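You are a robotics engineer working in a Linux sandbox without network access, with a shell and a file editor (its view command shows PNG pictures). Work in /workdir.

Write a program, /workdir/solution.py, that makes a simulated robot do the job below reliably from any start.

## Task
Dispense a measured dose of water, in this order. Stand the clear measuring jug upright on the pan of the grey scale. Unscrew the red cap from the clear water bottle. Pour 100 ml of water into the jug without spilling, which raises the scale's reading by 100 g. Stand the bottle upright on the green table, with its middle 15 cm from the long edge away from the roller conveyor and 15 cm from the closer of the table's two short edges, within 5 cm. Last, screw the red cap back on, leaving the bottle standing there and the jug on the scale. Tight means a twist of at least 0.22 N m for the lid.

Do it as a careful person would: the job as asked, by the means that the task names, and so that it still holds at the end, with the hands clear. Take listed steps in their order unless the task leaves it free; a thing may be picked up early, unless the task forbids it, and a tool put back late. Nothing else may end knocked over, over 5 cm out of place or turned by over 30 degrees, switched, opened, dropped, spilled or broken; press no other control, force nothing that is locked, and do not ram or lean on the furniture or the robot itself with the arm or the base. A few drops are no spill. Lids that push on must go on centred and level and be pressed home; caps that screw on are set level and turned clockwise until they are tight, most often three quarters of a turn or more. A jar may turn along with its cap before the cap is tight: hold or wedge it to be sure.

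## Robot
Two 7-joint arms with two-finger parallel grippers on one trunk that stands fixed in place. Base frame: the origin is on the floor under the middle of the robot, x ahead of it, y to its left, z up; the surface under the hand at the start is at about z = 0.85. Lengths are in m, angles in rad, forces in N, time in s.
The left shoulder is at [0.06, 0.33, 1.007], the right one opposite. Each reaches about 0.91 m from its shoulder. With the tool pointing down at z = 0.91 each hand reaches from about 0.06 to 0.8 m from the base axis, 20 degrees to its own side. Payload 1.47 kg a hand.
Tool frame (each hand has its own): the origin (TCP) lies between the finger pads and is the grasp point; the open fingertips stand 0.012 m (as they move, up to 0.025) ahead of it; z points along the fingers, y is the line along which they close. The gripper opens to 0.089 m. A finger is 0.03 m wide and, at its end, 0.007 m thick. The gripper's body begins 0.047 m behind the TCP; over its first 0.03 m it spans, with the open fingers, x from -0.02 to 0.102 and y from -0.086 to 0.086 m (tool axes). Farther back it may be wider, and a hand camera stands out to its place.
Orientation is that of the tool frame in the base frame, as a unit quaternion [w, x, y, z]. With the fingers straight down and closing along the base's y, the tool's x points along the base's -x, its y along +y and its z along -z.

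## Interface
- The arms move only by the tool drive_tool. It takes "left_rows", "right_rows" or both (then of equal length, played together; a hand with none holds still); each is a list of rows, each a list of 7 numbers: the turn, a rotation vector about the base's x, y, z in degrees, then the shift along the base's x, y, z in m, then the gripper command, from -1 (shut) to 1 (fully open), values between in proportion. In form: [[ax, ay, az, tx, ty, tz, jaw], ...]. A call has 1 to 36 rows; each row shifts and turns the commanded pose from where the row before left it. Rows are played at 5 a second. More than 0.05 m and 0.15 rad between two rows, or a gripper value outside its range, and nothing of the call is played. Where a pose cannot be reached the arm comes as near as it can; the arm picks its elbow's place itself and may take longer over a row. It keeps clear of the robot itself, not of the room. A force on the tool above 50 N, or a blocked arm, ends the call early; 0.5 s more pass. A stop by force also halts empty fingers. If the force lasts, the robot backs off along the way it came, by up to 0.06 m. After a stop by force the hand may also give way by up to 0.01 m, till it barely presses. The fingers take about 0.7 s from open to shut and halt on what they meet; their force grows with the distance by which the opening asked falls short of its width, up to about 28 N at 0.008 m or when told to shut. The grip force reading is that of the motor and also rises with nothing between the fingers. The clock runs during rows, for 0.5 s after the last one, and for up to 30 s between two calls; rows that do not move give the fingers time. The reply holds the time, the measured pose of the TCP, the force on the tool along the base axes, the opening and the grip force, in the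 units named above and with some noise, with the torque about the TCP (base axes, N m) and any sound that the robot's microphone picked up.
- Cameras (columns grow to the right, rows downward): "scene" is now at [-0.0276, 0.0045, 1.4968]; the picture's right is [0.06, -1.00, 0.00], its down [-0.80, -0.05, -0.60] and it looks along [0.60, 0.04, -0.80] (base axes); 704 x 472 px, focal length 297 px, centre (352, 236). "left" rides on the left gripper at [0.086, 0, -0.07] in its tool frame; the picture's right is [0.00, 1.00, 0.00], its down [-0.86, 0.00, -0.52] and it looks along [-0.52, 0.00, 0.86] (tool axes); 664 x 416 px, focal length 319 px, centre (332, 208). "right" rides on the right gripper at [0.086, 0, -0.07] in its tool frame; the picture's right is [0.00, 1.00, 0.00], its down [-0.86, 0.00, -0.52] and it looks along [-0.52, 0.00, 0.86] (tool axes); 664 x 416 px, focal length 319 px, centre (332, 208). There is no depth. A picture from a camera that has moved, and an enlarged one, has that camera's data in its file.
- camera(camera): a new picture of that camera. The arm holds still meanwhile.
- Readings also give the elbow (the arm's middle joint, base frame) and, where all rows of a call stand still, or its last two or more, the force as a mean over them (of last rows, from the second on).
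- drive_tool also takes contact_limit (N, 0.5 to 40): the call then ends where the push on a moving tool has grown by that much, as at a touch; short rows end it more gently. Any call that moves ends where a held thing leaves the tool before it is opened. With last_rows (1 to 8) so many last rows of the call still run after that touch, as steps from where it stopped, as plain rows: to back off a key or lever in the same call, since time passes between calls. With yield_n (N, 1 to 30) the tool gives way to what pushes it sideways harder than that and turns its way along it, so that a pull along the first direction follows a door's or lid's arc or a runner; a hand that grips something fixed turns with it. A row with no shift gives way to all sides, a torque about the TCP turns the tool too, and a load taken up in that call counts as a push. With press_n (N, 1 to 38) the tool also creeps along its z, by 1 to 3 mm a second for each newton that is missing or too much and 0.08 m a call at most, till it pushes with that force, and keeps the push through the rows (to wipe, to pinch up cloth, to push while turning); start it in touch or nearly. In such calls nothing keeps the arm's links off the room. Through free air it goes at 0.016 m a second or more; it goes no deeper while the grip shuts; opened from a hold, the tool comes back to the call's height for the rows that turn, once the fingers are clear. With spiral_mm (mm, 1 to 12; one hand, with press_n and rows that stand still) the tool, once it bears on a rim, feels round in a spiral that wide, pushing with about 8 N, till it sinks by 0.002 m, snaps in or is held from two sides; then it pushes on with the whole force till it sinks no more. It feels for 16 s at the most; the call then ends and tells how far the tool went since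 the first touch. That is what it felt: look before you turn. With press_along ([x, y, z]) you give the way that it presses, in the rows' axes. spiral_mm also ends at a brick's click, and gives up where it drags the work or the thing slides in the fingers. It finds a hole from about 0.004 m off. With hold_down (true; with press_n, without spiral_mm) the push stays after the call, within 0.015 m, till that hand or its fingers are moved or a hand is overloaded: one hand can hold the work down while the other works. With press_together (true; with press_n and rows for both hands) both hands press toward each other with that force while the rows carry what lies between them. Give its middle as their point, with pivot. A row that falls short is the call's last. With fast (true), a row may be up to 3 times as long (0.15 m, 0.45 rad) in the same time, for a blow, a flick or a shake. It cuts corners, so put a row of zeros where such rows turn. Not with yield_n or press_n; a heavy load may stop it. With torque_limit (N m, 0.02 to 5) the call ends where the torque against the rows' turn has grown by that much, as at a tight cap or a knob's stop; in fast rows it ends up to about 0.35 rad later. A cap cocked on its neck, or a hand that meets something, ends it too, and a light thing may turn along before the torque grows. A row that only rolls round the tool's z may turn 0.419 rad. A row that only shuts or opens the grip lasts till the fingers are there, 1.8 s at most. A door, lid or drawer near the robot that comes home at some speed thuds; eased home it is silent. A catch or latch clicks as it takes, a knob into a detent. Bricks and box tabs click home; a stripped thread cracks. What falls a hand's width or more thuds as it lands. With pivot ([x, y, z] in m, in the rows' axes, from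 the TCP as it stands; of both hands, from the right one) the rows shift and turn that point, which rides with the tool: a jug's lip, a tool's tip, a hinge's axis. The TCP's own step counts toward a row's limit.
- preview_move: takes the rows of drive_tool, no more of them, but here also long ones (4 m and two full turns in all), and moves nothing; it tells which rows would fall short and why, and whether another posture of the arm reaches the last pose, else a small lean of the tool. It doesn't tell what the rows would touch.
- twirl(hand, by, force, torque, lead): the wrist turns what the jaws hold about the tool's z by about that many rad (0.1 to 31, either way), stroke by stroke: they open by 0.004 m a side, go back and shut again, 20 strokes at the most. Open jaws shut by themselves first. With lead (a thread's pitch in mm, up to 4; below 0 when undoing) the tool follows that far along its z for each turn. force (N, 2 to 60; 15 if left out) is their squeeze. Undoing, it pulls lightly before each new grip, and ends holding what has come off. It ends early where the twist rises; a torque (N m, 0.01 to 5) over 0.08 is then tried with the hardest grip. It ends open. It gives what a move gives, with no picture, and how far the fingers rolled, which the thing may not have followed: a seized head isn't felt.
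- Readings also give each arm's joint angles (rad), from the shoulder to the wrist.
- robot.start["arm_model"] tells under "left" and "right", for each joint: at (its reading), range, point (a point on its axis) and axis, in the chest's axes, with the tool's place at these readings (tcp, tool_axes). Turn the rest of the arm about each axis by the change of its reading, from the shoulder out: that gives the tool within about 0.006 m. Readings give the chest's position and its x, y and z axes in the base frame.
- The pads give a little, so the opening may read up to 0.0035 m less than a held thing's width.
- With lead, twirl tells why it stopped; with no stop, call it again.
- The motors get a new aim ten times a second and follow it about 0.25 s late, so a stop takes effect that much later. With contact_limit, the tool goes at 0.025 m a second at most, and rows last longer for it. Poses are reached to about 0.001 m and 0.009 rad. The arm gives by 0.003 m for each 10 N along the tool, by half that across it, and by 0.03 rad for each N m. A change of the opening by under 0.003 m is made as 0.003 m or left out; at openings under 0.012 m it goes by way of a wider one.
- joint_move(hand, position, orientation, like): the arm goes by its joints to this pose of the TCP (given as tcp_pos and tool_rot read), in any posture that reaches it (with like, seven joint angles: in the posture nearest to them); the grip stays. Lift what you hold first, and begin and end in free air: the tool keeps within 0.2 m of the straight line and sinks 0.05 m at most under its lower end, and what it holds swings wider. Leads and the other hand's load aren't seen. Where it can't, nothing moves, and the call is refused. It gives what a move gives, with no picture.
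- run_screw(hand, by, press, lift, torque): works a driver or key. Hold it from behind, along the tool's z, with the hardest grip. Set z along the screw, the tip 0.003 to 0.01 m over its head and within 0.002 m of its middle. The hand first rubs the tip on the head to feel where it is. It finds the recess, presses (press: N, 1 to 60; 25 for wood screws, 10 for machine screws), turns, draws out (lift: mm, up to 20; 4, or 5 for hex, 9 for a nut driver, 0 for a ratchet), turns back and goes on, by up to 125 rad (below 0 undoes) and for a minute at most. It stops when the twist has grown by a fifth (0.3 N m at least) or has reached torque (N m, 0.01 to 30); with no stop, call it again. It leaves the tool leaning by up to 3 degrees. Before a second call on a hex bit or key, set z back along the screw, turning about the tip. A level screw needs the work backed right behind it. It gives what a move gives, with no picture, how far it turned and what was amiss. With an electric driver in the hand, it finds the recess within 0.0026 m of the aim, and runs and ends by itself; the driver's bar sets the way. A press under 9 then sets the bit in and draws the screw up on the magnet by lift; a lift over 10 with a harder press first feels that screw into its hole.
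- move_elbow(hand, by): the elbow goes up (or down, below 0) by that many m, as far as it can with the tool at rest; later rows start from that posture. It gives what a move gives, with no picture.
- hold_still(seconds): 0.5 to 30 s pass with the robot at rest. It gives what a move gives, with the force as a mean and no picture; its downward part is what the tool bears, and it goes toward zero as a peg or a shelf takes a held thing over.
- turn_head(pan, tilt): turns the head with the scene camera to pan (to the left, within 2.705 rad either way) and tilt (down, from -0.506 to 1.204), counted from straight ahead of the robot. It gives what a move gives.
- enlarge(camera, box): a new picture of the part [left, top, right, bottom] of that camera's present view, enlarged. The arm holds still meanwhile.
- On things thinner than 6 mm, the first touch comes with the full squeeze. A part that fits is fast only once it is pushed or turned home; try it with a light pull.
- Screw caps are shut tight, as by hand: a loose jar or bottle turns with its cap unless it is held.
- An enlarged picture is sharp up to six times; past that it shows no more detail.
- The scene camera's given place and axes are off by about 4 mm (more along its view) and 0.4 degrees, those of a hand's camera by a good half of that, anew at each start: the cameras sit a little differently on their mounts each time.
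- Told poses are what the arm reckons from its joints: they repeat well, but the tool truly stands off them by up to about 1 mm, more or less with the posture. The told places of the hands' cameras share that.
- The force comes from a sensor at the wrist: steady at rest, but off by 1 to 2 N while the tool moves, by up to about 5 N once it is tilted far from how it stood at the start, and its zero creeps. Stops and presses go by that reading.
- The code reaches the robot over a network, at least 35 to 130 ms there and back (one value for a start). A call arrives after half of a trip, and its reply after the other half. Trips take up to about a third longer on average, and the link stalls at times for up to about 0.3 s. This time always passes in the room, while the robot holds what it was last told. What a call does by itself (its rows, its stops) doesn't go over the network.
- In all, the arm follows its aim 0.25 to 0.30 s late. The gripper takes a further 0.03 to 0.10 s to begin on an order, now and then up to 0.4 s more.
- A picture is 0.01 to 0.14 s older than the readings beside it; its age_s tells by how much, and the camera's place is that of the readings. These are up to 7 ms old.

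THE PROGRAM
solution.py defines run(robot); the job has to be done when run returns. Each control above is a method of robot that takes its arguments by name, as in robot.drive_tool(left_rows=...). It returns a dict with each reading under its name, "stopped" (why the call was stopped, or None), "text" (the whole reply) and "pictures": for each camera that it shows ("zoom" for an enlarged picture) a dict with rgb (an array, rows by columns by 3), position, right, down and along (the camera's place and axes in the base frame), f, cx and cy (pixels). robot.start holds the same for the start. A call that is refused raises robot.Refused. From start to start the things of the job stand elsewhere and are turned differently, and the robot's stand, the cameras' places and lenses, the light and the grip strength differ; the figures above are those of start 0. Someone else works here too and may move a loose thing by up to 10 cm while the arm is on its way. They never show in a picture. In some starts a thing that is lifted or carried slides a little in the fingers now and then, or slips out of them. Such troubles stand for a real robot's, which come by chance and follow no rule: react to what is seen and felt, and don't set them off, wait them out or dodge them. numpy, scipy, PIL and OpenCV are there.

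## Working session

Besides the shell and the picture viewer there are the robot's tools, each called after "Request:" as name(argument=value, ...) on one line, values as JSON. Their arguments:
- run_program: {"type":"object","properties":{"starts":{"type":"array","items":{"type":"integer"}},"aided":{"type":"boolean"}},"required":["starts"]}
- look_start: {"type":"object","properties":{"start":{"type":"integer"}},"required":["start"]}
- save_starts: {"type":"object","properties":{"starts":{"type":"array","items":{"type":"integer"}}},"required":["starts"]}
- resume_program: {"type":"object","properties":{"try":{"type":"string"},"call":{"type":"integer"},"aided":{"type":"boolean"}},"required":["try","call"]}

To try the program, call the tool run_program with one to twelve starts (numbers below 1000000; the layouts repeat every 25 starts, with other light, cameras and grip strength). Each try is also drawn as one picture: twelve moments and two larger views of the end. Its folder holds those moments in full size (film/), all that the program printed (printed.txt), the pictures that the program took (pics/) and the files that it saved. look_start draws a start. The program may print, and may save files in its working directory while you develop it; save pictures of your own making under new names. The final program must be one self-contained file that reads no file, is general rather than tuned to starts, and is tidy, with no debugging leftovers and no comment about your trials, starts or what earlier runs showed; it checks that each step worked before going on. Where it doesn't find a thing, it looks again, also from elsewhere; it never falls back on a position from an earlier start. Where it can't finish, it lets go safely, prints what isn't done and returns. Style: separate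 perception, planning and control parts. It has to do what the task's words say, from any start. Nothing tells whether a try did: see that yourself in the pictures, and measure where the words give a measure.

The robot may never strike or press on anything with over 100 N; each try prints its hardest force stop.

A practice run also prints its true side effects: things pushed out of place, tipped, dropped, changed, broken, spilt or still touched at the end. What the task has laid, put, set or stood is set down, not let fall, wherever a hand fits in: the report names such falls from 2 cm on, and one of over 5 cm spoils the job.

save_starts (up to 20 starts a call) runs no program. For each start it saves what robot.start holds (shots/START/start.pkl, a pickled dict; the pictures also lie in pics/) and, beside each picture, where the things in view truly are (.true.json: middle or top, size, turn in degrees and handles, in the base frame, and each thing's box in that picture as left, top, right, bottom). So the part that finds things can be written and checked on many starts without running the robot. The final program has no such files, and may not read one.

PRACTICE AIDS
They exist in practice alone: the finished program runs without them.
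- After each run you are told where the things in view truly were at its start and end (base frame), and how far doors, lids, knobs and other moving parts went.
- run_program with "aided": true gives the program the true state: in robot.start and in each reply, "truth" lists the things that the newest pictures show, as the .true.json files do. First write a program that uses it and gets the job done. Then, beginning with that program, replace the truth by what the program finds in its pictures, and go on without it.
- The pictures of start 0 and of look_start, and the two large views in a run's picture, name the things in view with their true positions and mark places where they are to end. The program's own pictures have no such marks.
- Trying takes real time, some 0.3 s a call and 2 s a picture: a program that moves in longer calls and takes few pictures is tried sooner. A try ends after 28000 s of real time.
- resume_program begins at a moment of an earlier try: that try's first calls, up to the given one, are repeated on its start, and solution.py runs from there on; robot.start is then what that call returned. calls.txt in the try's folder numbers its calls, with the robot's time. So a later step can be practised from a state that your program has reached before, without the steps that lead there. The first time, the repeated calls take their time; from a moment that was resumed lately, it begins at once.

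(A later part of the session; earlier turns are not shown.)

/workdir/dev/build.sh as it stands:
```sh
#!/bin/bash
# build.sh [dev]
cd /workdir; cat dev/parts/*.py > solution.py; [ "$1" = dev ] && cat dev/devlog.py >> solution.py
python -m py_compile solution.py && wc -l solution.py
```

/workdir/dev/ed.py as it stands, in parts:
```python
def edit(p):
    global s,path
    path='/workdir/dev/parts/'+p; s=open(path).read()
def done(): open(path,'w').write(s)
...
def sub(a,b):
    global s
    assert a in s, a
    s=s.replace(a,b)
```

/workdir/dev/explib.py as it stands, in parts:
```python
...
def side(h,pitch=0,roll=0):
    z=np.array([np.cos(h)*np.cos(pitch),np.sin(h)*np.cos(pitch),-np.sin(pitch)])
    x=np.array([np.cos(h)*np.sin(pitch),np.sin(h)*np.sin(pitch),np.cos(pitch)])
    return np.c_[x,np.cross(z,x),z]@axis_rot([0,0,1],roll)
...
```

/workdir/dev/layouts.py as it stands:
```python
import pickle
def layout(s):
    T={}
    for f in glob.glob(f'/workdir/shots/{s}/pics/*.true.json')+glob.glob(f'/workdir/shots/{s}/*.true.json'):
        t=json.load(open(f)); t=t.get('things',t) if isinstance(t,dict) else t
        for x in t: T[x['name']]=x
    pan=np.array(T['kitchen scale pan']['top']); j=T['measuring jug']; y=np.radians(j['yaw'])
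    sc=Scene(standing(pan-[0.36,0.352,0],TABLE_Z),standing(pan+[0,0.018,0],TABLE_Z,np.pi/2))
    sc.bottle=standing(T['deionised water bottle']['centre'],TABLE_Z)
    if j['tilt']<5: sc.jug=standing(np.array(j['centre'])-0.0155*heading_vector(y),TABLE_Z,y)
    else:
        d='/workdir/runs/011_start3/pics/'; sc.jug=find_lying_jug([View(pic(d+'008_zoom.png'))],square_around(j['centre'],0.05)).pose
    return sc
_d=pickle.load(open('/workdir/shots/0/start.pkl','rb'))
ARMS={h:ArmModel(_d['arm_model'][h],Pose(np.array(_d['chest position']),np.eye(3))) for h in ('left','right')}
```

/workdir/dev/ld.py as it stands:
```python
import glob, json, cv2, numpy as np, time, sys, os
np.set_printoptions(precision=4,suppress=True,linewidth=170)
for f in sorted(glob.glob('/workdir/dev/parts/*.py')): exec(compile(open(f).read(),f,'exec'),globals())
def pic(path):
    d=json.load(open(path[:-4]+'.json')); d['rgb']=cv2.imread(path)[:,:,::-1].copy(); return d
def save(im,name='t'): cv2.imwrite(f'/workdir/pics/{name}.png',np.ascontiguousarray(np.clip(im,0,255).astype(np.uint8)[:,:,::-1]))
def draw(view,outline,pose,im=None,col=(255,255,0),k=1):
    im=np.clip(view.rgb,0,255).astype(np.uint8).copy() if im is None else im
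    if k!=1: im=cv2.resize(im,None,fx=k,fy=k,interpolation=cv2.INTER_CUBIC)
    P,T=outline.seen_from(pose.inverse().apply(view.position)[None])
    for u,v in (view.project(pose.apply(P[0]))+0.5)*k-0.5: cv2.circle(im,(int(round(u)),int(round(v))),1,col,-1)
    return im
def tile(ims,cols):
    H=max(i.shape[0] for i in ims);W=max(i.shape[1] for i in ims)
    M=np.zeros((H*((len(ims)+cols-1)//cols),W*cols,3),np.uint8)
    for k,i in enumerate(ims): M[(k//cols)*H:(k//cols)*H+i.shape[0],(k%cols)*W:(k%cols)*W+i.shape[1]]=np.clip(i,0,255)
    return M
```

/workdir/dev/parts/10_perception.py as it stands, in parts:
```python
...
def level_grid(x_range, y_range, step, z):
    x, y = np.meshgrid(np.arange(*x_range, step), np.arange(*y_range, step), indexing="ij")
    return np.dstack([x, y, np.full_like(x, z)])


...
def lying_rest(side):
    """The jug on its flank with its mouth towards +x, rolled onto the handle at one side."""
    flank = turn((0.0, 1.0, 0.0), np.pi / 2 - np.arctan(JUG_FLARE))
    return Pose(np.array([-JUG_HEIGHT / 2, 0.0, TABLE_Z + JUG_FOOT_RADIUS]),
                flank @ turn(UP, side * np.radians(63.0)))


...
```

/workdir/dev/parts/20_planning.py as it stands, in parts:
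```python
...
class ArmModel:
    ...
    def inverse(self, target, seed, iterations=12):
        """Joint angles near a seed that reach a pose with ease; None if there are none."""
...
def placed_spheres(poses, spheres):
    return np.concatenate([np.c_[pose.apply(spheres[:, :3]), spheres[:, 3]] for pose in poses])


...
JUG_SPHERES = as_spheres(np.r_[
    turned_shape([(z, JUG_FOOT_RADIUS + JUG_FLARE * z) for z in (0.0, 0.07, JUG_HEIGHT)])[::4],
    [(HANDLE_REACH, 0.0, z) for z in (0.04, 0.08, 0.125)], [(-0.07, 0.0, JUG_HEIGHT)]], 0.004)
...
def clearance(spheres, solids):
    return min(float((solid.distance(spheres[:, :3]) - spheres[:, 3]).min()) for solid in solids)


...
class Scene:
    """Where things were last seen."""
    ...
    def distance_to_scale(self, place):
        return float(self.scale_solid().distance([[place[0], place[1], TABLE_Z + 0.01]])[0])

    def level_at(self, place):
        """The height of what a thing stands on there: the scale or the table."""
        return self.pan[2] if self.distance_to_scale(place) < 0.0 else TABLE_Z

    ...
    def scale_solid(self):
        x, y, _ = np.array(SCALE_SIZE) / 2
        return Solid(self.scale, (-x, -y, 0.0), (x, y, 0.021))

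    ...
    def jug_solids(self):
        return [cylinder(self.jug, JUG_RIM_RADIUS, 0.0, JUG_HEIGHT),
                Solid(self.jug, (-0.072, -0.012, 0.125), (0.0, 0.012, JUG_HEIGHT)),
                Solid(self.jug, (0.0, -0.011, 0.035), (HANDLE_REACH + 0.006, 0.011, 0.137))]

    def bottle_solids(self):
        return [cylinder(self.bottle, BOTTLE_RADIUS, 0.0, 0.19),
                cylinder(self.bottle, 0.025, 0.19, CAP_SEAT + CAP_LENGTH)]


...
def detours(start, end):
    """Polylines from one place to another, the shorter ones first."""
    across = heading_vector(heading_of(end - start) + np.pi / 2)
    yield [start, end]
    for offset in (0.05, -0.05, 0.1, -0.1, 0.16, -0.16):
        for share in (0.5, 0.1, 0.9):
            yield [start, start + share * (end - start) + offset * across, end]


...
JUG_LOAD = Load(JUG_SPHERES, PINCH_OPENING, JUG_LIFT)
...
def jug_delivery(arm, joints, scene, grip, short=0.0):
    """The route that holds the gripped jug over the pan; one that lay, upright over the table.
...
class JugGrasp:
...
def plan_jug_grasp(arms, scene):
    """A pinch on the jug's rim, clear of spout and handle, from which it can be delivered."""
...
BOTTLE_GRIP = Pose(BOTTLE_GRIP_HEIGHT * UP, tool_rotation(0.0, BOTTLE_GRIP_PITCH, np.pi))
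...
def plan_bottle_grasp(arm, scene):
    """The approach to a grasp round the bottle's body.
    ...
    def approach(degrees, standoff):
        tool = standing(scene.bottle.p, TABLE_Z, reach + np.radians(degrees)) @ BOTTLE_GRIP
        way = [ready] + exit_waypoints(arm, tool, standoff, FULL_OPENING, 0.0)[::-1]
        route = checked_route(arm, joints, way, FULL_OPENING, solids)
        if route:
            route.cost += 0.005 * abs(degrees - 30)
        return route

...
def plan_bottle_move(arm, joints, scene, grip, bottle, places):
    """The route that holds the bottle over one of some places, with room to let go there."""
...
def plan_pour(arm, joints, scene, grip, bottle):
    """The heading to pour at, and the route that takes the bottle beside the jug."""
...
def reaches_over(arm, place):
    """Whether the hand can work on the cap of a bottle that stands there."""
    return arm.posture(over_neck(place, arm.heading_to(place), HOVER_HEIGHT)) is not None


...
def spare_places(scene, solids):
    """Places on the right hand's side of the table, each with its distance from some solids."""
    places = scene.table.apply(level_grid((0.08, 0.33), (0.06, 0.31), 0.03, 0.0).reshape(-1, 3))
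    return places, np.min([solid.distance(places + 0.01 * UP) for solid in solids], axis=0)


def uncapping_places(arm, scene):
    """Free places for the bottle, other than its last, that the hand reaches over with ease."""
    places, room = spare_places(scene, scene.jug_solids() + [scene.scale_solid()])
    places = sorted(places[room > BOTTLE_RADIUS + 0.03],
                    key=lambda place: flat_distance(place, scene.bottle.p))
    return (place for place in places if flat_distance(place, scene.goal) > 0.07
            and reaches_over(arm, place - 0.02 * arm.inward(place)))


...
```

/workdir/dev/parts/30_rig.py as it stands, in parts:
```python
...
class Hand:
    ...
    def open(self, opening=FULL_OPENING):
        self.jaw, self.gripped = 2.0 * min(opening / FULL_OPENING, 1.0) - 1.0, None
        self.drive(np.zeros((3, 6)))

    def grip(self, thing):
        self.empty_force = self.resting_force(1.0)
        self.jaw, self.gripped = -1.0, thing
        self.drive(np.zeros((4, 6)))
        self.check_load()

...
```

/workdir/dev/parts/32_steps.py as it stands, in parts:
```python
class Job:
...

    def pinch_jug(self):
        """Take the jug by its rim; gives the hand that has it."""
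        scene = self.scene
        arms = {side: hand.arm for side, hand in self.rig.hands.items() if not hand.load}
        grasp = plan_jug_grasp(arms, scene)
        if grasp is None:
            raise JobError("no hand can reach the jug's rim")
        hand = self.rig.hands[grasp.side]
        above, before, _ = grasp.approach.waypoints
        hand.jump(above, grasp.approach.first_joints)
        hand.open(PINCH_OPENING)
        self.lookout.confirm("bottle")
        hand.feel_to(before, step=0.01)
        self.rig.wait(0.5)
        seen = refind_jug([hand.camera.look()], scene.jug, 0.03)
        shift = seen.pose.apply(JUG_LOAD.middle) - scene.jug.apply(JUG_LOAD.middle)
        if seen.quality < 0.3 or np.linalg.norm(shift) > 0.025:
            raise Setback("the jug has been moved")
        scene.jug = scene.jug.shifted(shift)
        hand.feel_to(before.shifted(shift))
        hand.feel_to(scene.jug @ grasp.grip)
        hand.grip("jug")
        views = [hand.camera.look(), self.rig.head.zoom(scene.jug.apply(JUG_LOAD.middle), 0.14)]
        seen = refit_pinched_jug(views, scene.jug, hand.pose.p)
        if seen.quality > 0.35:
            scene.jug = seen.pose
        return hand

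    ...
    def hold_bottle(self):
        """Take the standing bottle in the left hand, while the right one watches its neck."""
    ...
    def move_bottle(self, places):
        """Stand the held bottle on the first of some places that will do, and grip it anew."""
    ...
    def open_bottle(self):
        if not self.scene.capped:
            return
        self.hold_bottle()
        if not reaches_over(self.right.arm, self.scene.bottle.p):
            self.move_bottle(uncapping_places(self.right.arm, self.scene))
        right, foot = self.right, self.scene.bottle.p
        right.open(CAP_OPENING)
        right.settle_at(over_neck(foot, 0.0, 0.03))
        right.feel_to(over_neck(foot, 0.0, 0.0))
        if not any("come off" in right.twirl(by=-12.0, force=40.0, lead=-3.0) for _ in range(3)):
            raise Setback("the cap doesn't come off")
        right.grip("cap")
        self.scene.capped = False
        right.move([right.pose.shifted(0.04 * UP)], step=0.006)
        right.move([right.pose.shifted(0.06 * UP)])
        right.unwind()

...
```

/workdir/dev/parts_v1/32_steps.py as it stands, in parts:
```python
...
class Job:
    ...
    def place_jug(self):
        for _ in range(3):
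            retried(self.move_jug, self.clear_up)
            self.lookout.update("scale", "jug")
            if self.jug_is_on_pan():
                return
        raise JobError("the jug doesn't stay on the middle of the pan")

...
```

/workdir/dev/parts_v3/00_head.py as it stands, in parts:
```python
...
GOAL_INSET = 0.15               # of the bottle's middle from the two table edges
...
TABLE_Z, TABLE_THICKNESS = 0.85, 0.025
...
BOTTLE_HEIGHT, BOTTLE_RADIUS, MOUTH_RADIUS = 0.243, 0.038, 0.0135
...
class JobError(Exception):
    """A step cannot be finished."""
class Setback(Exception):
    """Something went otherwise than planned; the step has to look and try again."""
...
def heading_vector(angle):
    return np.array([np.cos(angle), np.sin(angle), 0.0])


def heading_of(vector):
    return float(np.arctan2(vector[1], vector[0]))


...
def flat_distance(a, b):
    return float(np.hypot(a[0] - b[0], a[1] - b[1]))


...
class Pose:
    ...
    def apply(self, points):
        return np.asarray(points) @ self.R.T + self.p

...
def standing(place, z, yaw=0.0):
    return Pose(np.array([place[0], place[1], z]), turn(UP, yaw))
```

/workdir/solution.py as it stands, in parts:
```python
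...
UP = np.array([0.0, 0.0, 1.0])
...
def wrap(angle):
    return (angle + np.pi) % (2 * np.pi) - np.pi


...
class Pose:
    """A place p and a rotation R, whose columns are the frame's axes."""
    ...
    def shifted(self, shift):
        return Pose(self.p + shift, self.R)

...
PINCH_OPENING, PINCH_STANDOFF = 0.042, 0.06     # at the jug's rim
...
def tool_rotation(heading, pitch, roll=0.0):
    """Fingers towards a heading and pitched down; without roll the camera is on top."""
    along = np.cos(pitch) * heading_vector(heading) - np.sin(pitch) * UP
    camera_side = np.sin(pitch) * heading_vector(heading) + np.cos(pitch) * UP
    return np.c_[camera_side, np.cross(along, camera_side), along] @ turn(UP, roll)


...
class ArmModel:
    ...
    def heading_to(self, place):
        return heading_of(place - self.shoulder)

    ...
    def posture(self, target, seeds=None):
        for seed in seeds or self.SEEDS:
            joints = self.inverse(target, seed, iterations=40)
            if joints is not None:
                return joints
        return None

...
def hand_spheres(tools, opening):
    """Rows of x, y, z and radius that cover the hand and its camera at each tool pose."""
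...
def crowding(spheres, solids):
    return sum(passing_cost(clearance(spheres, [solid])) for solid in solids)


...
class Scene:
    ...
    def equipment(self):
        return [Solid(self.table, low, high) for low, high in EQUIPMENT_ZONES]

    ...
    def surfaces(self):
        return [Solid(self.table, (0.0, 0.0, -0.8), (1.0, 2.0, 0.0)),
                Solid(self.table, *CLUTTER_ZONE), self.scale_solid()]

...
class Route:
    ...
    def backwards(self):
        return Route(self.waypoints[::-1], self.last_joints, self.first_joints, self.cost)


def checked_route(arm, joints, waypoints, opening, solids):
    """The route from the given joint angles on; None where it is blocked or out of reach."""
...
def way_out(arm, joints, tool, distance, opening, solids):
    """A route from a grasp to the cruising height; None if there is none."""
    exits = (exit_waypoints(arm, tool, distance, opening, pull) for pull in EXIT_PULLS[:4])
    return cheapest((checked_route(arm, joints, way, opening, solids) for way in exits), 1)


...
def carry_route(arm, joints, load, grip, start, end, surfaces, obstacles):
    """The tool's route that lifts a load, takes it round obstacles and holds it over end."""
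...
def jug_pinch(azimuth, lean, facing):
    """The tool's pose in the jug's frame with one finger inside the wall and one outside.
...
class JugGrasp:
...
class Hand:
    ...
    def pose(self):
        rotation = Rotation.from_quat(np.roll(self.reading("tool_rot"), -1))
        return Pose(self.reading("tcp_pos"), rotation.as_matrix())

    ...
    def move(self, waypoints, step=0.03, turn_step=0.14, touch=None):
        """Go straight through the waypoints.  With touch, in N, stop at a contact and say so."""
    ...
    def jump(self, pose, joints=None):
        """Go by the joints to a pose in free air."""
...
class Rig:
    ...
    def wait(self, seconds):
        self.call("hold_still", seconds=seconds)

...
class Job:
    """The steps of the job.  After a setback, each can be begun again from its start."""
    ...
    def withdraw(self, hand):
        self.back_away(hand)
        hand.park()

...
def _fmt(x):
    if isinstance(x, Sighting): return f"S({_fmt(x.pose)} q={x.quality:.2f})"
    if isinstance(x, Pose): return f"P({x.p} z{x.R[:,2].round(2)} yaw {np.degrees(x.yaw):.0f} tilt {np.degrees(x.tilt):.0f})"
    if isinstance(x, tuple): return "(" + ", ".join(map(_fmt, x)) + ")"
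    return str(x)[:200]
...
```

```bash
cd /workdir; cat > dev/t40.py <<'E'
exec(open('/workdir/dev/ld.py').read()); exec(open('/workdir/dev/layouts.py').read())
seed=int(sys.argv[1]); N=int(sys.argv[2]); PL=float(sys.argv[3])
L,R=ARMS['left'],ARMS['right']
def rand(k):
    rng=np.random.default_rng(seed*10000+k)
    pan=np.array([rng.choice([.6,.65,.7]),rng.choice([-.048,.002,.052]),.868]); c=pan-[0.36,0.352,0.018]
    sc=Scene(standing(c,TABLE_Z),standing(pan+[0,0.018,0],TABLE_Z,np.pi/2))
    while True:
        sc.bottle=standing(c+[rng.uniform(.06,.27),rng.uniform(.06,.40),0],TABLE_Z)
        if sc.distance_to_scale(sc.bottle.p)<0.048: continue
        j=c+[rng.uniform(.04,.31),rng.uniform(.36,.65),0]; y=rng.uniform(-np.pi,np.pi)
        if rng.random()<PL: sc.jug=standing(j,0,y)@lying_rest(rng.choice([1,-1]))
        else: sc.jug=standing(j-0.0155*heading_vector(y),TABLE_Z,y)
        S=placed_spheres([sc.jug],JUG_SPHERES)
        if clearance(S,sc.bottle_solids()+[sc.scale_solid()])<0.012: continue
        if sc.table.inverse().apply(sc.jug.apply(JUG_LOAD.middle))[0]<0.05: continue
        return sc,rng
def pipeline(sc,rng):
    for _ in range(2):
        g=plan_jug_grasp(ARMS,sc)
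        if g is None: return 'NOJUG'
        r=jug_delivery(ARMS[g.side],g.approach.last_joints,sc,g.grip)
        if r is None: return 'NODELIVER'
        j=r.waypoints[-1]@g.grip.inverse(); sc.jug=standing(j.p,sc.level_at(j.p),j.yaw)
        if sc.jug_is_on_pan: break
    else: return 'NOTONPAN'
    r=plan_bottle_grasp(L,sc)
    if r is None: return 'NOGRASP'
    sc.bottle=r.waypoints[-1]@BOTTLE_GRIP.inverse(); q=r.last_joints; note=g.side[0]
    if not reaches_over(R,sc.bottle.p):
        m=plan_bottle_move(L,q,sc,BOTTLE_GRIP,sc.bottle,uncapping_places(R,sc))
        if m is None: return 'NOMOVE'
        b=m.waypoints[-1]@BOTTLE_GRIP.inverse(); sc.bottle=standing(b.p,TABLE_Z,b.yaw); q=m.last_joints; note+=' moved'
    p=plan_pour(L,q,sc,BOTTLE_GRIP,sc.bottle)
    if p is None: return 'NOPOUR'
    b=p[1].waypoints[-1]@BOTTLE_GRIP.inverse()
    m=plan_bottle_move(L,p[1].last_joints,sc,BOTTLE_GRIP,b,[sc.goal])
    if m is None: return 'NOGOAL'
    return 'ok '+note
if __name__=='__main__':
  for k in range(N):
    sc,rng=rand(k); d=f"{k} pan {sc.pan[:2]} jug {(sc.jug.apply(JUG_LOAD.middle)-sc.table.p)[:2].round(3)} tilt {np.degrees(sc.jug.tilt):.0f} z-head {np.degrees(heading_of(sc.jug.R[:,2])):.0f} yaw {np.degrees(sc.jug.yaw):.0f} bottle {(sc.bottle.p-sc.table.p)[:2].round(3)}"
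    t=time.time(); print(pipeline(sc,rng),d,'%.0fs'%(time.time()-t),flush=True)
E
(OMP_NUM_THREADS=1 python dev/t40.py 1 120 0 > /tmp/t40a.txt 2>&1 &); (OMP_NUM_THREADS=1 python dev/t40.py 2 60 1 > /tmp/t40b.txt 2>&1 &); sleep 560; wc -l /tmp/t40a.txt /tmp/t40b.txt; grep -hv "^ok" /tmp/t40a.txt /tmp/t40b.txt
```

```text
  120 /tmp/t40a.txt
   60 /tmp/t40b.txt
  180 total
NOJUG 97 pan [0.65  0.002] jug [0.057 0.389] tilt 0 z-head 0 yaw -142 bottle [0.2   0.372] 29s
NOJUG 1 pan [ 0.7   -0.048] jug [0.152 0.525] tilt 86 z-head -59 yaw 29 bottle [0.227 0.386] 0s
NOJUG 25 pan [0.7   0.002] jug [0.117 0.549] tilt 86 z-head -19 yaw 69 bottle [0.086 0.211] 1s
NOJUG 36 pan [0.7   0.052] jug [0.07  0.504] tilt 86 z-head -84 yaw -172 bottle [0.108 0.295] 0s
NOJUG 37 pan [0.65  0.052] jug [0.127 0.507] tilt 86 z-head -54 yaw -142 bottle [0.21  0.378] 0s
NOJUG 39 pan [0.6   0.052] jug [0.135 0.413] tilt 86 z-head -76 yaw -164 bottle [0.213 0.245] 0s
NOJUG 46 pan [ 0.65  -0.048] jug [0.216 0.515] tilt 86 z-head -115 yaw 157 bottle [0.108 0.307] 0s
NOJUG 51 pan [ 0.7   -0.048] jug [0.293 0.58 ] tilt 86 z-head 69 yaw -19 bottle [0.064 0.224] 1s
```

```bash
cd /workdir; cat > dev/t41.py <<'E'
import sys
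sys.argv=['x','1','0','0']
exec(open('/workdir/dev/t40.py').read())
for seed,PL,k in [(1,0,97)]+[(2,1,k) for k in (1,25,36,37,39,46,51)]:
    sc,rng=rand(k); t=time.time()
    r=plan_bottle_grasp(L,sc)
    msg='nograsp'
    if r is not None:
        sc.bottle=r.waypoints[-1]@BOTTLE_GRIP.inverse(); q=r.last_joints
        places, room = spare_places(sc, sc.jug_solids() + [sc.scale_solid()])
        places=sorted(places[room>BOTTLE_RADIUS+0.03],key=lambda p:-flat_distance(p,sc.jug.p))
        places=[p for p in places if flat_distance(p,sc.goal)<0.1]
        m=plan_bottle_move(L,q,sc,BOTTLE_GRIP,sc.bottle,places)
        msg='nomove' if m is None else 'moved %s'%(m.waypoints[-1].p-sc.table.p)[:2]
    sc.bottle=standing(sc.goal,TABLE_Z)
    print(k,msg,'| with bottle at goal:',pipeline(sc,rng),'%.0fs'%(time.time()-t),flush=True)
E
python dev/t41.py
```

```text
97 nograsp | with bottle at goal: ok r 2s
1 moved [0.17 0.06] | with bottle at goal: ok r 4s
25 moved [0.17 0.06] | with bottle at goal: ok l 5s
36 moved [0.17 0.06] | with bottle at goal: ok l 4s
37 moved [0.17 0.06] | with bottle at goal: ok l 4s
39 moved [0.17 0.06] | with bottle at goal: ok l 12s
46 moved [0.11 0.06] | with bottle at goal: ok l 7s
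51 moved [0.11 0.06] | with bottle at goal: NOJUG 2s
```

```bash
cd /workdir; ls runs | wc -l; grep -H "Trying\|Stopped" runs/0{1,2,3}*/printed.txt | grep -v -f <(grep -l HOOK runs/*/printed.txt) | sed 's/runs\///; s/\/printed.txt//' | cut -c1-150
```

```text
140
012_start2:Stopped: drive_tool was refused: row 1 steps farther than a row can; nothing moved. Not done: unscrew the cap; pour the water; stand the bo
013_start1:Stopped: joint_move was refused: it found no way there; nothing moved. Not done: pour the water; stand the bottle in its place; screw the c
015_start3:Trying again: the jug has been moved.
015_start3:Trying again: the jug has been moved.
015_start3:Trying again: the jug has been moved.
015_start3:Trying again: the jug has been moved.
015_start3:Trying again: the jug has been moved.
015_start3:Stopped: the jug has been moved. Not done: stand the jug on the scale; unscrew the cap; pour the water; stand the bottle in its place; scre
015_start4:Stopped: the left hand has no way out. Not done: stand the jug on the scale; unscrew the cap; pour the water; stand the bottle in its place
015_start5:Trying again: the jug has been moved.
015_start7:Trying again: the jug has been moved.
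015_start7:Trying again: the fingers met the jug's rim.
015_start9:Trying again: the jug has been moved.
016_start15:Stopped: the left hand can't tip the bottle over the jug. Not done: pour the water; stand the bottle in its place; screw the cap on; clear
016_start17:Stopped: the scale's display can't be read. Not done: pour the water; stand the bottle in its place; screw the cap on; clear the hands.
016_start18:Trying again: the jug has been moved.
019_start15:Trying again: the cap doesn't go over the neck.
019_start15:Trying again: the cap doesn't go over the neck.
019_start15:Trying again: the cap doesn't go over the neck.
019_start3:Trying again: the jug has been moved.
021_start102:Trying again: the jug has been moved.
021_start106:Trying again: the jug has been moved.
021_start111:Trying again: the scale has been moved.
021_start111:Stopped: the jug is nowhere to be seen. Not done: stand the jug on the scale; unscrew the cap; pour the water; stand the bottle in its pl
024_start112:Trying again: the bottle has slipped or met something.
024_start115:Trying again: the bottle doesn't hang on the left hand.
024_start119:Trying again: the bottle has slipped or met something.
026_start100:Trying again: the cap has slid too far into the hand.
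026_start110:Trying again: the jug can't be carried as it is held.
026_start110:Trying again: the jug can't be carried as it is held.
026_start110:Stopped: test. Not done: pour the water; stand the bottle in its place; screw the cap on; clear the hands.
027_start104:Trying again: the left hand fell short of its aim.
027_start104:Trying again: the left hand fell short of its aim.
027_start104:Trying again: the left hand fell short of its aim.
027_start104:Trying again: the left hand fell short of its aim.
027_start104:Stopped: the left hand fell short of its aim. Not done: stand the jug on the scale; unscrew the cap; pour the water; stand the bottle in 
028_start110:Trying again: the jug has been moved.
029_start128:Stopped: the jug is nowhere to be seen. Not done: find the things; stand the jug on the scale; unscrew the cap; pour the water; stand the
030_start153:Trying again: the left hand met something.
030_start153:Trying again: the left hand met something.
030_start153:Trying again: the left hand met something.
030_start153:Trying again: the left hand met something.
030_start153:Stopped: the left hand met something. Not done: stand the jug on the scale; unscrew the cap; pour the water; stand the bottle in its plac
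030_start203:Trying again: the jug has been moved.
030_start203:Trying again: joint_move was refused: it found no way there; nothing moved.
030_start228:Trying again: the left hand met something.
030_start228:Trying again: the left hand met something.
030_start228:Trying again: the left hand met something.
030_start228:Trying again: the left hand met something.
030_start228:Stopped: the left hand met something. Not done: stand the jug on the scale; unscrew the cap; pour the water; stand the bottle in its plac
031_start228:Trying again: the jug has been moved.
031_start303:Trying again: the jug has been moved.
032_start134:Trying again: the bottle has slipped or met something.
032_start136:Trying again: the jug has been moved.
033_start147:Trying again: the jug has been moved.
033_start174:Trying again: the bottle has slipped or met something.
```

```bash
cd /workdir; cp -r dev/parts dev/parts_v4; cat dev/ed.py; python - <<'E'
exec(open('/workdir/dev/ed.py').read())
edit('20_planning.py')
sub("for offset in (0.05, -0.05, 0.1, -0.1, 0.16, -0.16):","for offset in (0.05, -0.05, 0.1, -0.1, 0.16, -0.16, 0.22, -0.22):")
sub("level_grid((0.08, 0.33), (0.06, 0.31), 0.03, 0.0)","level_grid((0.08, 0.33), (0.09, 0.31), 0.03, 0.0)")
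sub('''def uncapping_places(arm, scene):
    """Free places for the bottle, other than its last, that the hand reaches over with ease."""''',
'''def bottle_places(arm, scene, near):
    """Free places for the bottle, other than its last, that the hand reaches over with ease."""''')
sub('''    places = sorted(places[room > BOTTLE_RADIUS + 0.03],
                    key=lambda place: flat_distance(place, scene.bottle.p))
''','''    places = sorted(places[room > BOTTLE_RADIUS + 0.03], key=lambda at: flat_distance(at, near))
''')
done()
edit('32_steps.py')
sub('''        if grasp is None:
            raise JobError("no hand can reach the jug's rim")
''','''        if grasp is None:
            self.make_room_for_jug()
            raise Setback("the bottle stood in the jug's way")
''')
sub('''    def pinch_jug(self):''','''    def make_room_for_jug(self):
        table_end = self.scene.table.apply([GOAL_INSET, 0.0, 0.0])
        if flat_distance(self.scene.bottle.p, table_end) < 0.14:
            raise JobError("no hand can reach the jug's rim")
        self.hold_bottle()
        self.move_bottle(bottle_places(self.right.arm, self.scene, table_end))

    def pinch_jug(self):''')
sub("uncapping_places(self.right.arm, self.scene))","bottle_places(self.right.arm, self.scene, self.scene.bottle.p))")
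done()
E
sed -i 's/uncapping_places(R,sc)/bottle_places(R,sc,sc.bottle.p)/' dev/t40.py dev/t31.py
python - <<'E'
import re
s=open('/workdir/dev/t40.py').read()
s=s.replace("        if g is None: return 'NOJUG'\n","""        if g is None:
            end=sc.table.apply([GOAL_INSET,0,0])
            if flat_distance(sc.bottle.p,end)<0.14: return 'NOJUG'
            r=plan_bottle_grasp(L,sc)
            if r is None: return 'NOJUG NOGRASP'
            sc.bottle=r.waypoints[-1]@BOTTLE_GRIP.inverse()
            m=plan_bottle_move(L,r.last_joints,sc,BOTTLE_GRIP,sc.bottle,bottle_places(R,sc,end))
            if m is None: return 'NOJUG NOMOVE'
            b=m.waypoints[-1]@BOTTLE_GRIP.inverse(); sc.bottle=standing(b.p,TABLE_Z,b.yaw); print('   room',(b.p-sc.table.p)[:2])
            continue
""").replace("for _ in range(2):","for _ in range(3):")
open('/workdir/dev/t40.py','w').write(s)
E
cat > dev/t41.py <<'E'
import sys
sys.argv=['x','1','0','0']
exec(open('/workdir/dev/t40.py').read())
for seed,PL,k in [(1,0,97)]+[(2,1,k) for k in (1,25,36,37,39,46,51)]:
    sc,rng=rand(k); t=time.time()
    print(k,pipeline(sc,rng),'%.0fs'%(time.time()-t),flush=True)
E
python dev/t41.py
```

```text
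def edit(p):
    global s,path
    path='/workdir/dev/parts/'+p; s=open(path).read()
def done(): open(path,'w').write(s)
def rep(a,b,new):
    global s
    i=s.index(a); j=s.index(b,i) if b else len(s); s=s[:i]+new+s[j:]
def sub(a,b):
    global s
    assert a in s, a
    s=s.replace(a,b)
97 ok r moved 10s
   room [0.11 0.09]
1 ok r 4s
   room [0.11 0.09]
25 ok l 5s
   room [0.11 0.09]
36 ok l 2s
   room [0.11 0.09]
37 ok l 3s
   room [0.11 0.09]
39 ok r 3s
   room [0.11 0.09]
46 ok l 5s
   room [0.11 0.09]
51 NOJUG 2s
```

```bash
cd /workdir; cat > dev/hook_knock.py <<'E'

# ---- dev scenario: push the jug over first
_sv = Job.survey
_K = []
def _sv2(self):
    _sv(self)
    if _K: return
    _K.append(1)
    sc = self.scene
    rng = np.random.default_rng(int(abs(self.rig.head.gains[0]) * 1e6))
    for _ in range(300):
        a = rng.uniform(-np.pi, np.pi); d = heading_vector(a)
        if abs(wrap(a + np.pi - sc.jug.yaw)) < 0.6 or abs(wrap(a - sc.jug.yaw)) < 0.6: continue
        mid = sc.jug.p + 0.125 * d
        rel = sc.table.inverse().apply(mid)
        if not (0.08 < rel[0] < 0.3 and 0.36 < rel[1] < 0.62): continue
        S = np.concatenate([placed_spheres([standing(mid, 0, a) @ lying_rest(s)], JUG_SPHERES) for s in (1, -1)])
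        if clearance(S, sc.bottle_solids() + [sc.scale_solid()]) < 0.02: continue
        for hand in (self.left, self.right):
            R = tool_rotation(hand.arm.heading_to(sc.jug.p), np.pi / 2)
            p0 = sc.jug.p - 0.095 * d + 0.148 * UP
            way = [Pose(p0 + 0.2 * UP, R), Pose(p0, R), Pose(p0 + 0.115 * d, R), Pose(p0 + 0.115 * d + 0.2 * UP, R)]
            q = hand.arm.posture(way[0])
            if q is not None and checked_route(hand.arm, q, way, 0.0, sc.bottle_solids() + sc.equipment()): break
        else: continue
        hand.jump(way[0], q); hand.open(0.0)
        hand.move([way[1]], step=0.02); hand.move([way[2]], step=0.006); hand.move([way[3]]); hand.open()
        self.rig.wait(3.0)
        print("HOOK knocked towards", round(np.degrees(a)))
        return _sv(self)
    print("HOOK no knock")
Job.survey = _sv2
def _pour_stop(self): raise JobError("test ends")
Job.open_bottle = _pour_stop
E
dev/build.sh dev; cat dev/hook_knock.py >> solution.py
```

```text
2253 solution.py
```

Request:
run_program(starts=[4,6,12,13,14,19,23,10], aided=true)

```text
start 4: the program ran to its end; ended at 121 s after 72 calls; force stops 0; side effects: none; picture: runs/034_start4/film.png
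truly, at the start (base frame, m): measuring jug middle [0.423, 0.158, 0.922], turned -60.0 degrees; kitchen scale pan top [0.7, 0.002, 0.868], turned 180.0 degrees; deionised water bottle middle [0.491, -0.1, 0.971], turned 99.0 degrees; deburring table top [0.5, 0.13, 0.85], turned 180.0 degrees; lid middle [0.491, -0.1, 1.085], turned 99.0 degrees
truly, at the end (base frame, m): measuring jug middle [0.708, -0.012, 0.94], turned -44.0 degrees; kitchen scale pan top [0.7, 0.002, 0.868], turned 180.0 degrees; deionised water bottle middle [0.491, -0.1, 0.971], turned 99.0 degrees; deburring table top [0.5, 0.13, 0.85], turned 180.0 degrees
truly, parts that move: kitchen scale tare button slides from 0 (shut) to 2 (open) mm: -0 at the start, -0 to -0 on the way, -0 at the end; deburrer switch turns from 0 (shut) to 60 (open) degrees: 0 at the start, 0 to 0 on the way, 0 at the end; abrasive disc turns from 0 (shut) to 360 (open) degrees: 0 at the start, 0 to 0 on the way, 0 at the end
HOOK knocked towards 34
Stopped: test ends. Not done: unscrew the cap; pour the water; stand the bottle in its place; screw the cap on; clear the hands.

start 6: the program ran to its end; ended at 119 s after 72 calls; force stops 0; side effects: none; picture: runs/034_start6/film.png
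truly, at the start (base frame, m): measuring jug middle [0.451, 0.164, 0.922], turned -12.0 degrees; kitchen scale pan top [0.65, 0.052, 0.868], turned 180.0 degrees; deionised water bottle middle [0.48, -0.088, 0.971], turned -25.0 degrees; deburring table top [0.45, 0.18, 0.85], turned 180.0 degrees; lid middle [0.48, -0.088, 1.085], turned -25.0 degrees
truly, at the end (base frame, m): measuring jug middle [0.657, 0.042, 0.94], turned -20.0 degrees; kitchen scale pan top [0.65, 0.052, 0.868], turned 180.0 degrees; deionised water bottle middle [0.48, -0.088, 0.971], turned -25.0 degrees; deburring table top [0.45, 0.18, 0.85], turned 180.0 degrees
truly, parts that move: kitchen scale tare button slides from 0 (shut) to 2 (open) mm: -0 at the start, -0 to -0 on the way, -0 at the end; abrasive disc turns from 0 (shut) to 360 (open) degrees: 0 at the start, 0 to 0 on the way, 0 at the end
HOOK knocked towards 102
Stopped: test ends. Not done: unscrew the cap; pour the water; stand the bottle in its place; screw the cap on; clear the hands.

start 12: the program ran to its end; ended at 115 s after 72 calls; force stops 0; side effects: none; picture: runs/034_start12/film.png
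truly, at the start (base frame, m): measuring jug middle [0.429, 0.183, 0.922], turned 103.0 degrees; kitchen scale pan top [0.65, 0.052, 0.868], turned 180.0 degrees; deionised water bottle middle [0.414, -0.15, 0.971], turned 124.0 degrees; deburring table top [0.45, 0.18, 0.85], turned 180.0 degrees; lid middle [0.414, -0.15, 1.085], turned 124.0 degrees
truly, at the end (base frame, m): measuring jug middle [0.63, 0.061, 0.94], turned 151.0 degrees; kitchen scale pan top [0.65, 0.052, 0.868], turned 180.0 degrees; deionised water bottle middle [0.414, -0.15, 0.971], turned 124.0 degrees; deburring table top [0.45, 0.18, 0.85], turned 180.0 degrees; lid middle [0.414, -0.15, 1.085], turned 124.0 degrees
truly, parts that move: kitchen scale tare button slides from 0 (shut) to 2 (open) mm: -0 at the start, -0 to -0 on the way, -0 at the end; abrasive disc turns from 0 (shut) to 360 (open) degrees: 0 at the start, 0 to 0 on the way, 0 at the end; deburrer switch turns from 0 (shut) to 60 (open) degrees: 0 at the start, 0 to 0 on the way, 0 at the end
HOOK knocked towards 57
Stopped: test ends. Not done: unscrew the cap; pour the water; stand the bottle in its place; screw the cap on; clear the hands.

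start 13: the program ran to its end; ended at 120 s after 72 calls; force stops 0; side effects: none; picture: runs/034_start13/film.png
truly, at the start (base frame, m): measuring jug middle [0.455, 0.203, 0.922], turned -176.0 degrees; kitchen scale pan top [0.65, 0.052, 0.868], turned 180.0 degrees; deionised water bottle middle [0.395, -0.02, 0.971], turned -77.0 degrees; deburring table top [0.45, 0.18, 0.85], turned 180.0 degrees; lid middle [0.395, -0.02, 1.085], turned -77.0 degrees
truly, at the end (base frame, m): measuring jug middle [0.638, 0.045, 0.94], turned -180.0 degrees; kitchen scale pan top [0.65, 0.052, 0.868], turned 180.0 degrees; deionised water bottle middle [0.395, -0.02, 0.971], turned -77.0 degrees; deburring table top [0.45, 0.18, 0.85], turned 180.0 degrees
truly, parts that move: kitchen scale tare button slides from 0 (shut) to 2 (open) mm: -0 at the start, -0 to -0 on the way, -0 at the end; abrasive disc turns from 0 (shut) to 360 (open) degrees: 0 at the start, 0 to 0 on the way, 0 at the end; deburrer switch turns from 0 (shut) to 60 (open) degrees: 0 at the start, 0 to 0 on the way, 0 at the end
HOOK knocked towards 140
Stopped: test ends. Not done: unscrew the cap; pour the water; stand the bottle in its place; screw the cap on; clear the hands.

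start 14: the program ran to its end; ended at 116 s after 72 calls; force stops 0; side effects: none; picture: runs/034_start14/film.png
truly, at the start (base frame, m): measuring jug middle [0.496, 0.166, 0.922], turned 48.0 degrees; kitchen scale pan top [0.7, 0.052, 0.868], turned 180.0 degrees; deionised water bottle middle [0.454, -0.219, 0.971], turned -18.0 degrees; deburring table top [0.5, 0.18, 0.85], turned 180.0 degrees; lid middle [0.454, -0.219, 1.085], turned -18.0 degrees
truly, at the end (base frame, m): measuring jug middle [0.706, 0.054, 0.94], turned 29.0 degrees; kitchen scale pan top [0.7, 0.052, 0.868], turned 180.0 degrees; deionised water bottle middle [0.454, -0.219, 0.971], turned -18.0 degrees; deburring table top [0.5, 0.18, 0.85], turned 180.0 degrees; lid middle [0.454, -0.219, 1.085], turned -18.0 degrees
truly, parts that move: kitchen scale tare button slides from 0 (shut) to 2 (open) mm: -0 at the start, -0 to -0 on the way, -0 at the end; abrasive disc turns from 0 (shut) to 360 (open) degrees: 0 at the start, 0 to 0 on the way, 0 at the end; deburrer switch turns from 0 (shut) to 60 (open) degrees: 0 at the start, 0 to 0 on the way, 0 at the end
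HOOK knocked towards 97
Stopped: test ends. Not done: unscrew the cap; pour the water; stand the bottle in its place; screw the cap on; clear the hands.

start 19: the program ran to its end; ended at 120 s after 72 calls; force stops 0; side effects: none; picture: runs/034_start19/film.png
truly, at the start (base frame, m): measuring jug middle [0.424, 0.098, 0.922], turned -125.0 degrees; kitchen scale pan top [0.65, -0.048, 0.868], turned 180.0 degrees; deionised water bottle middle [0.484, -0.147, 0.971], turned 4.0 degrees; deburring table top [0.45, 0.08, 0.85], turned 180.0 degrees; lid middle [0.484, -0.147, 1.085], turned 4.0 degrees
truly, at the end (base frame, m): measuring jug middle [0.643, -0.054, 0.94], turned -147.0 degrees; kitchen scale pan top [0.65, -0.048, 0.868], turned 180.0 degrees; deionised water bottle middle [0.484, -0.147, 0.971], turned 4.0 degrees; deburring table top [0.45, 0.08, 0.85], turned 180.0 degrees; lid middle [0.484, -0.147, 1.085], turned 4.0 degrees
truly, parts that move: kitchen scale tare button slides from 0 (shut) to 2 (open) mm: -0 at the start, -0 to -0 on the way, -0 at the end; abrasive disc turns from 0 (shut) to 360 (open) degrees: 0 at the start, 0 to 0 on the way, 0 at the end; deburrer switch turns from 0 (shut) to 60 (open) degrees: 0 at the start, 0 to 0 on the way, 0 at the end
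HOOK knocked towards 117
Stopped: test ends. Not done: unscrew the cap; pour the water; stand the bottle in its place; screw the cap on; clear the hands.

start 23: the program ran to its end; ended at 120 s after 72 calls; force stops 0; side effects: none; picture: runs/034_start23/film.png
truly, at the start (base frame, m): measuring jug middle [0.39, 0.076, 0.922], turned 147.0 degrees; kitchen scale pan top [0.6, -0.048, 0.868], turned 180.0 degrees; deionised water bottle middle [0.458, -0.1, 0.971], turned -78.0 degrees; deburring table top [0.4, 0.08, 0.85], turned 180.0 degrees; lid middle [0.458, -0.1, 1.085], turned -78.0 degrees
truly, at the end (base frame, m): measuring jug middle [0.587, -0.045, 0.94], turned 166.0 degrees; kitchen scale pan top [0.6, -0.048, 0.868], turned 180.0 degrees; deionised water bottle middle [0.458, -0.1, 0.971], turned -78.0 degrees; deburring table top [0.4, 0.08, 0.85], turned 180.0 degrees; lid middle [0.458, -0.1, 1.085], turned -78.0 degrees; silver tube sample middle [0.441, 0.348, 0.87], turned -83.0 degrees; silver tube sample middle [0.48, 0.443, 0.87], turned -92.0 degrees
truly, parts that move: kitchen scale tare button slides from 0 (shut) to 2 (open) mm: -0 at the start, -0 to -0 on the way, -0 at the end; abrasive disc turns from 0 (shut) to 360 (open) degrees: 0 at the start, 0 to 0 on the way, 0 at the end; deburrer switch turns from 0 (shut) to 60 (open) degrees: 0 at the start, 0 to 0 on the way, 0 at the end
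HOOK knocked towards 82
Stopped: test ends. Not done: unscrew the cap; pour the water; stand the bottle in its place; screw the cap on; clear the hands.

start 10: the program ran to its end; ended at 119 s after 72 calls; force stops 0; side effects: none; picture: runs/034_start10/film.png
truly, at the start (base frame, m): measuring jug middle [0.523, 0.226, 0.922], turned 4.0 degrees; kitchen scale pan top [0.7, -0.048, 0.868], turned 180.0 degrees; deionised water bottle middle [0.494, -0.309, 0.971], turned -81.0 degrees; deburring table top [0.5, 0.08, 0.85], turned 180.0 degrees; lid middle [0.494, -0.309, 1.085], turned -81.0 degrees
truly, at the end (base frame, m): measuring jug middle [0.703, -0.039, 0.94], turned 29.0 degrees; kitchen scale pan top [0.7, -0.048, 0.868], turned 180.0 degrees; deionised water bottle middle [0.494, -0.309, 0.971], turned -81.0 degrees; deburring table top [0.5, 0.08, 0.85], turned 180.0 degrees; lid middle [0.494, -0.309, 1.085], turned -81.0 degrees
truly, parts that move: deburrer switch turns from 0 (shut) to 60 (open) degrees: 0 at the start, 0 to 0 on the way, 0 at the end; abrasive disc turns from 0 (shut) to 360 (open) degrees: 0 at the start, 0 to 0 on the way, 0 at the end; kitchen scale tare button slides from 0 (shut) to 2 (open) mm: -0 at the start, -0 to -0 on the way, -0 at the end
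HOOK knocked towards -118
Stopped: test ends. Not done: unscrew the cap; pour the water; stand the bottle in its place; screw the cap on; clear the hands.
```

```bash
cd /workdir; grep "truth jug" runs/034_start4/log.txt | head -8;  grep "truth jug" runs/034_start13/log.txt | head -6
```

```text
      truth jug [0.423, 0.158, 0.922] -60.0 0 
      truth jug [0.5, 0.205, 0.923] -68.0 0 
      truth jug [0.5, 0.205, 0.922] -68.0 0 
      truth jug [0.503, 0.206, 0.923] -66.0 0  INHAND [-0.0078  0.059   0.0546]
      truth jug [0.503, 0.206, 0.963] -66.0 0  INHAND [-0.0074  0.0592  0.0548]
      truth jug [0.503, 0.206, 0.962] -66.0 0  INHAND [-0.0075  0.0591  0.0553]
      truth jug [0.503, 0.206, 0.962] -66.0 1  INHAND [-0.0075  0.0591  0.0553]
      truth jug [0.529, 0.178, 0.963] -64.0 1  INHAND [-0.0075  0.0593  0.0547]
      truth jug [0.455, 0.203, 0.922] -176.0 0 
      truth jug [0.39, 0.267, 0.922] -177.0 0 
      truth jug [0.391, 0.268, 0.922] -176.0 0  INHAND [-0.0201  0.055   0.0504]
      truth jug [0.391, 0.268, 0.962] -176.0 0  INHAND [-0.0203  0.0548  0.0497]
      truth jug [0.424, 0.239, 0.96] -178.0 4  INHAND [-0.0175  0.0554  0.0519]
      truth jug [0.424, 0.24, 0.96] -178.0 4  INHAND [-0.0175  0.0547  0.0518]
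```

```bash
cd /workdir; cat > dev/hook_lay.py <<'E'

# ---- dev scenario: lay the jug down first
_sv = Job.survey
_K = []
def _sv2(self):
    global plan_jug_grasp
    _sv(self)
    if _K: return
    _K.append(1)
    sc = self.scene
    rng = np.random.default_rng(int(abs(self.rig.head.gains[0]) * 1e6))
    solids = sc.surfaces() + sc.equipment() + sc.bottle_solids()
    a = rng.uniform(-np.pi, np.pi)
    for n in range(4000):
        if n % 400 == 399: a = rng.uniform(-np.pi, np.pi)
        mid = sc.table.apply([rng.uniform(0.09, 0.28), rng.uniform(0.38, 0.62), 0])
        target = standing(mid, 0, a + rng.uniform(-.2, .2)) @ lying_rest(rng.choice([1, -1]))
        if clearance(placed_spheres([target], JUG_SPHERES), sc.bottle_solids() + [sc.scale_solid()]) < 0.02: continue
        grip = jug_pinch(rng.choice([1, -1]) * np.radians(rng.uniform(45, 135)), np.radians(rng.choice([25, 40])), rng.choice([1, -1]))
        hand = self.rig.hands[rng.choice(["left", "right"])]; arm = hand.arm
        if not np.isfinite(crowding(hand_spheres([target @ grip, sc.jug @ grip], PINCH_OPENING), solids)): continue
        q2 = arm.posture(target @ grip)
        if q2 is None: continue
        q = arm.posture(sc.jug @ grip)
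        leave = q is not None and way_out(arm, q, sc.jug @ grip, 0.06, PINCH_OPENING, solids)
        route = leave and carry_route(arm, q, JUG_LOAD, grip, sc.jug, target, sc.surfaces(), sc.equipment() + sc.bottle_solids())
        if route: break
    else:
        print("HOOK no lay"); return
    real = plan_jug_grasp
    plan_jug_grasp = lambda *a: JugGrasp(hand.side, grip, leave.backwards(), 0)
    try: self.pinch_jug()
    finally: plan_jug_grasp = real
    hand.move(route.waypoints[1:], step=0.012, turn_step=0.08)
    hand.move([hand.pose.shifted(-0.06 * UP)], step=0.004, touch=3.0)
    hand.open(PINCH_OPENING)
    hand.move([hand.pose.shifted(0.07 * target.R[:, 2] * [1, 1, 0] + 0.01 * UP)], step=0.01)
    sc.jug = target
    self.withdraw(hand)
    self.rig.wait(2.0)
    print("HOOK laid, mouth towards", round(np.degrees(heading_of(target.R[:, 2]))), (mid - sc.table.p)[:2].round(2))
    print("HOOK laid", _fmt(target), file=_LOG)
    return _sv(self)
Job.survey = _sv2
def _pour_stop(self): raise JobError("test ends")
Job.open_bottle = _pour_stop
E
dev/build.sh dev; cat dev/hook_lay.py >> solution.py
```

```text
2253 solution.py
```

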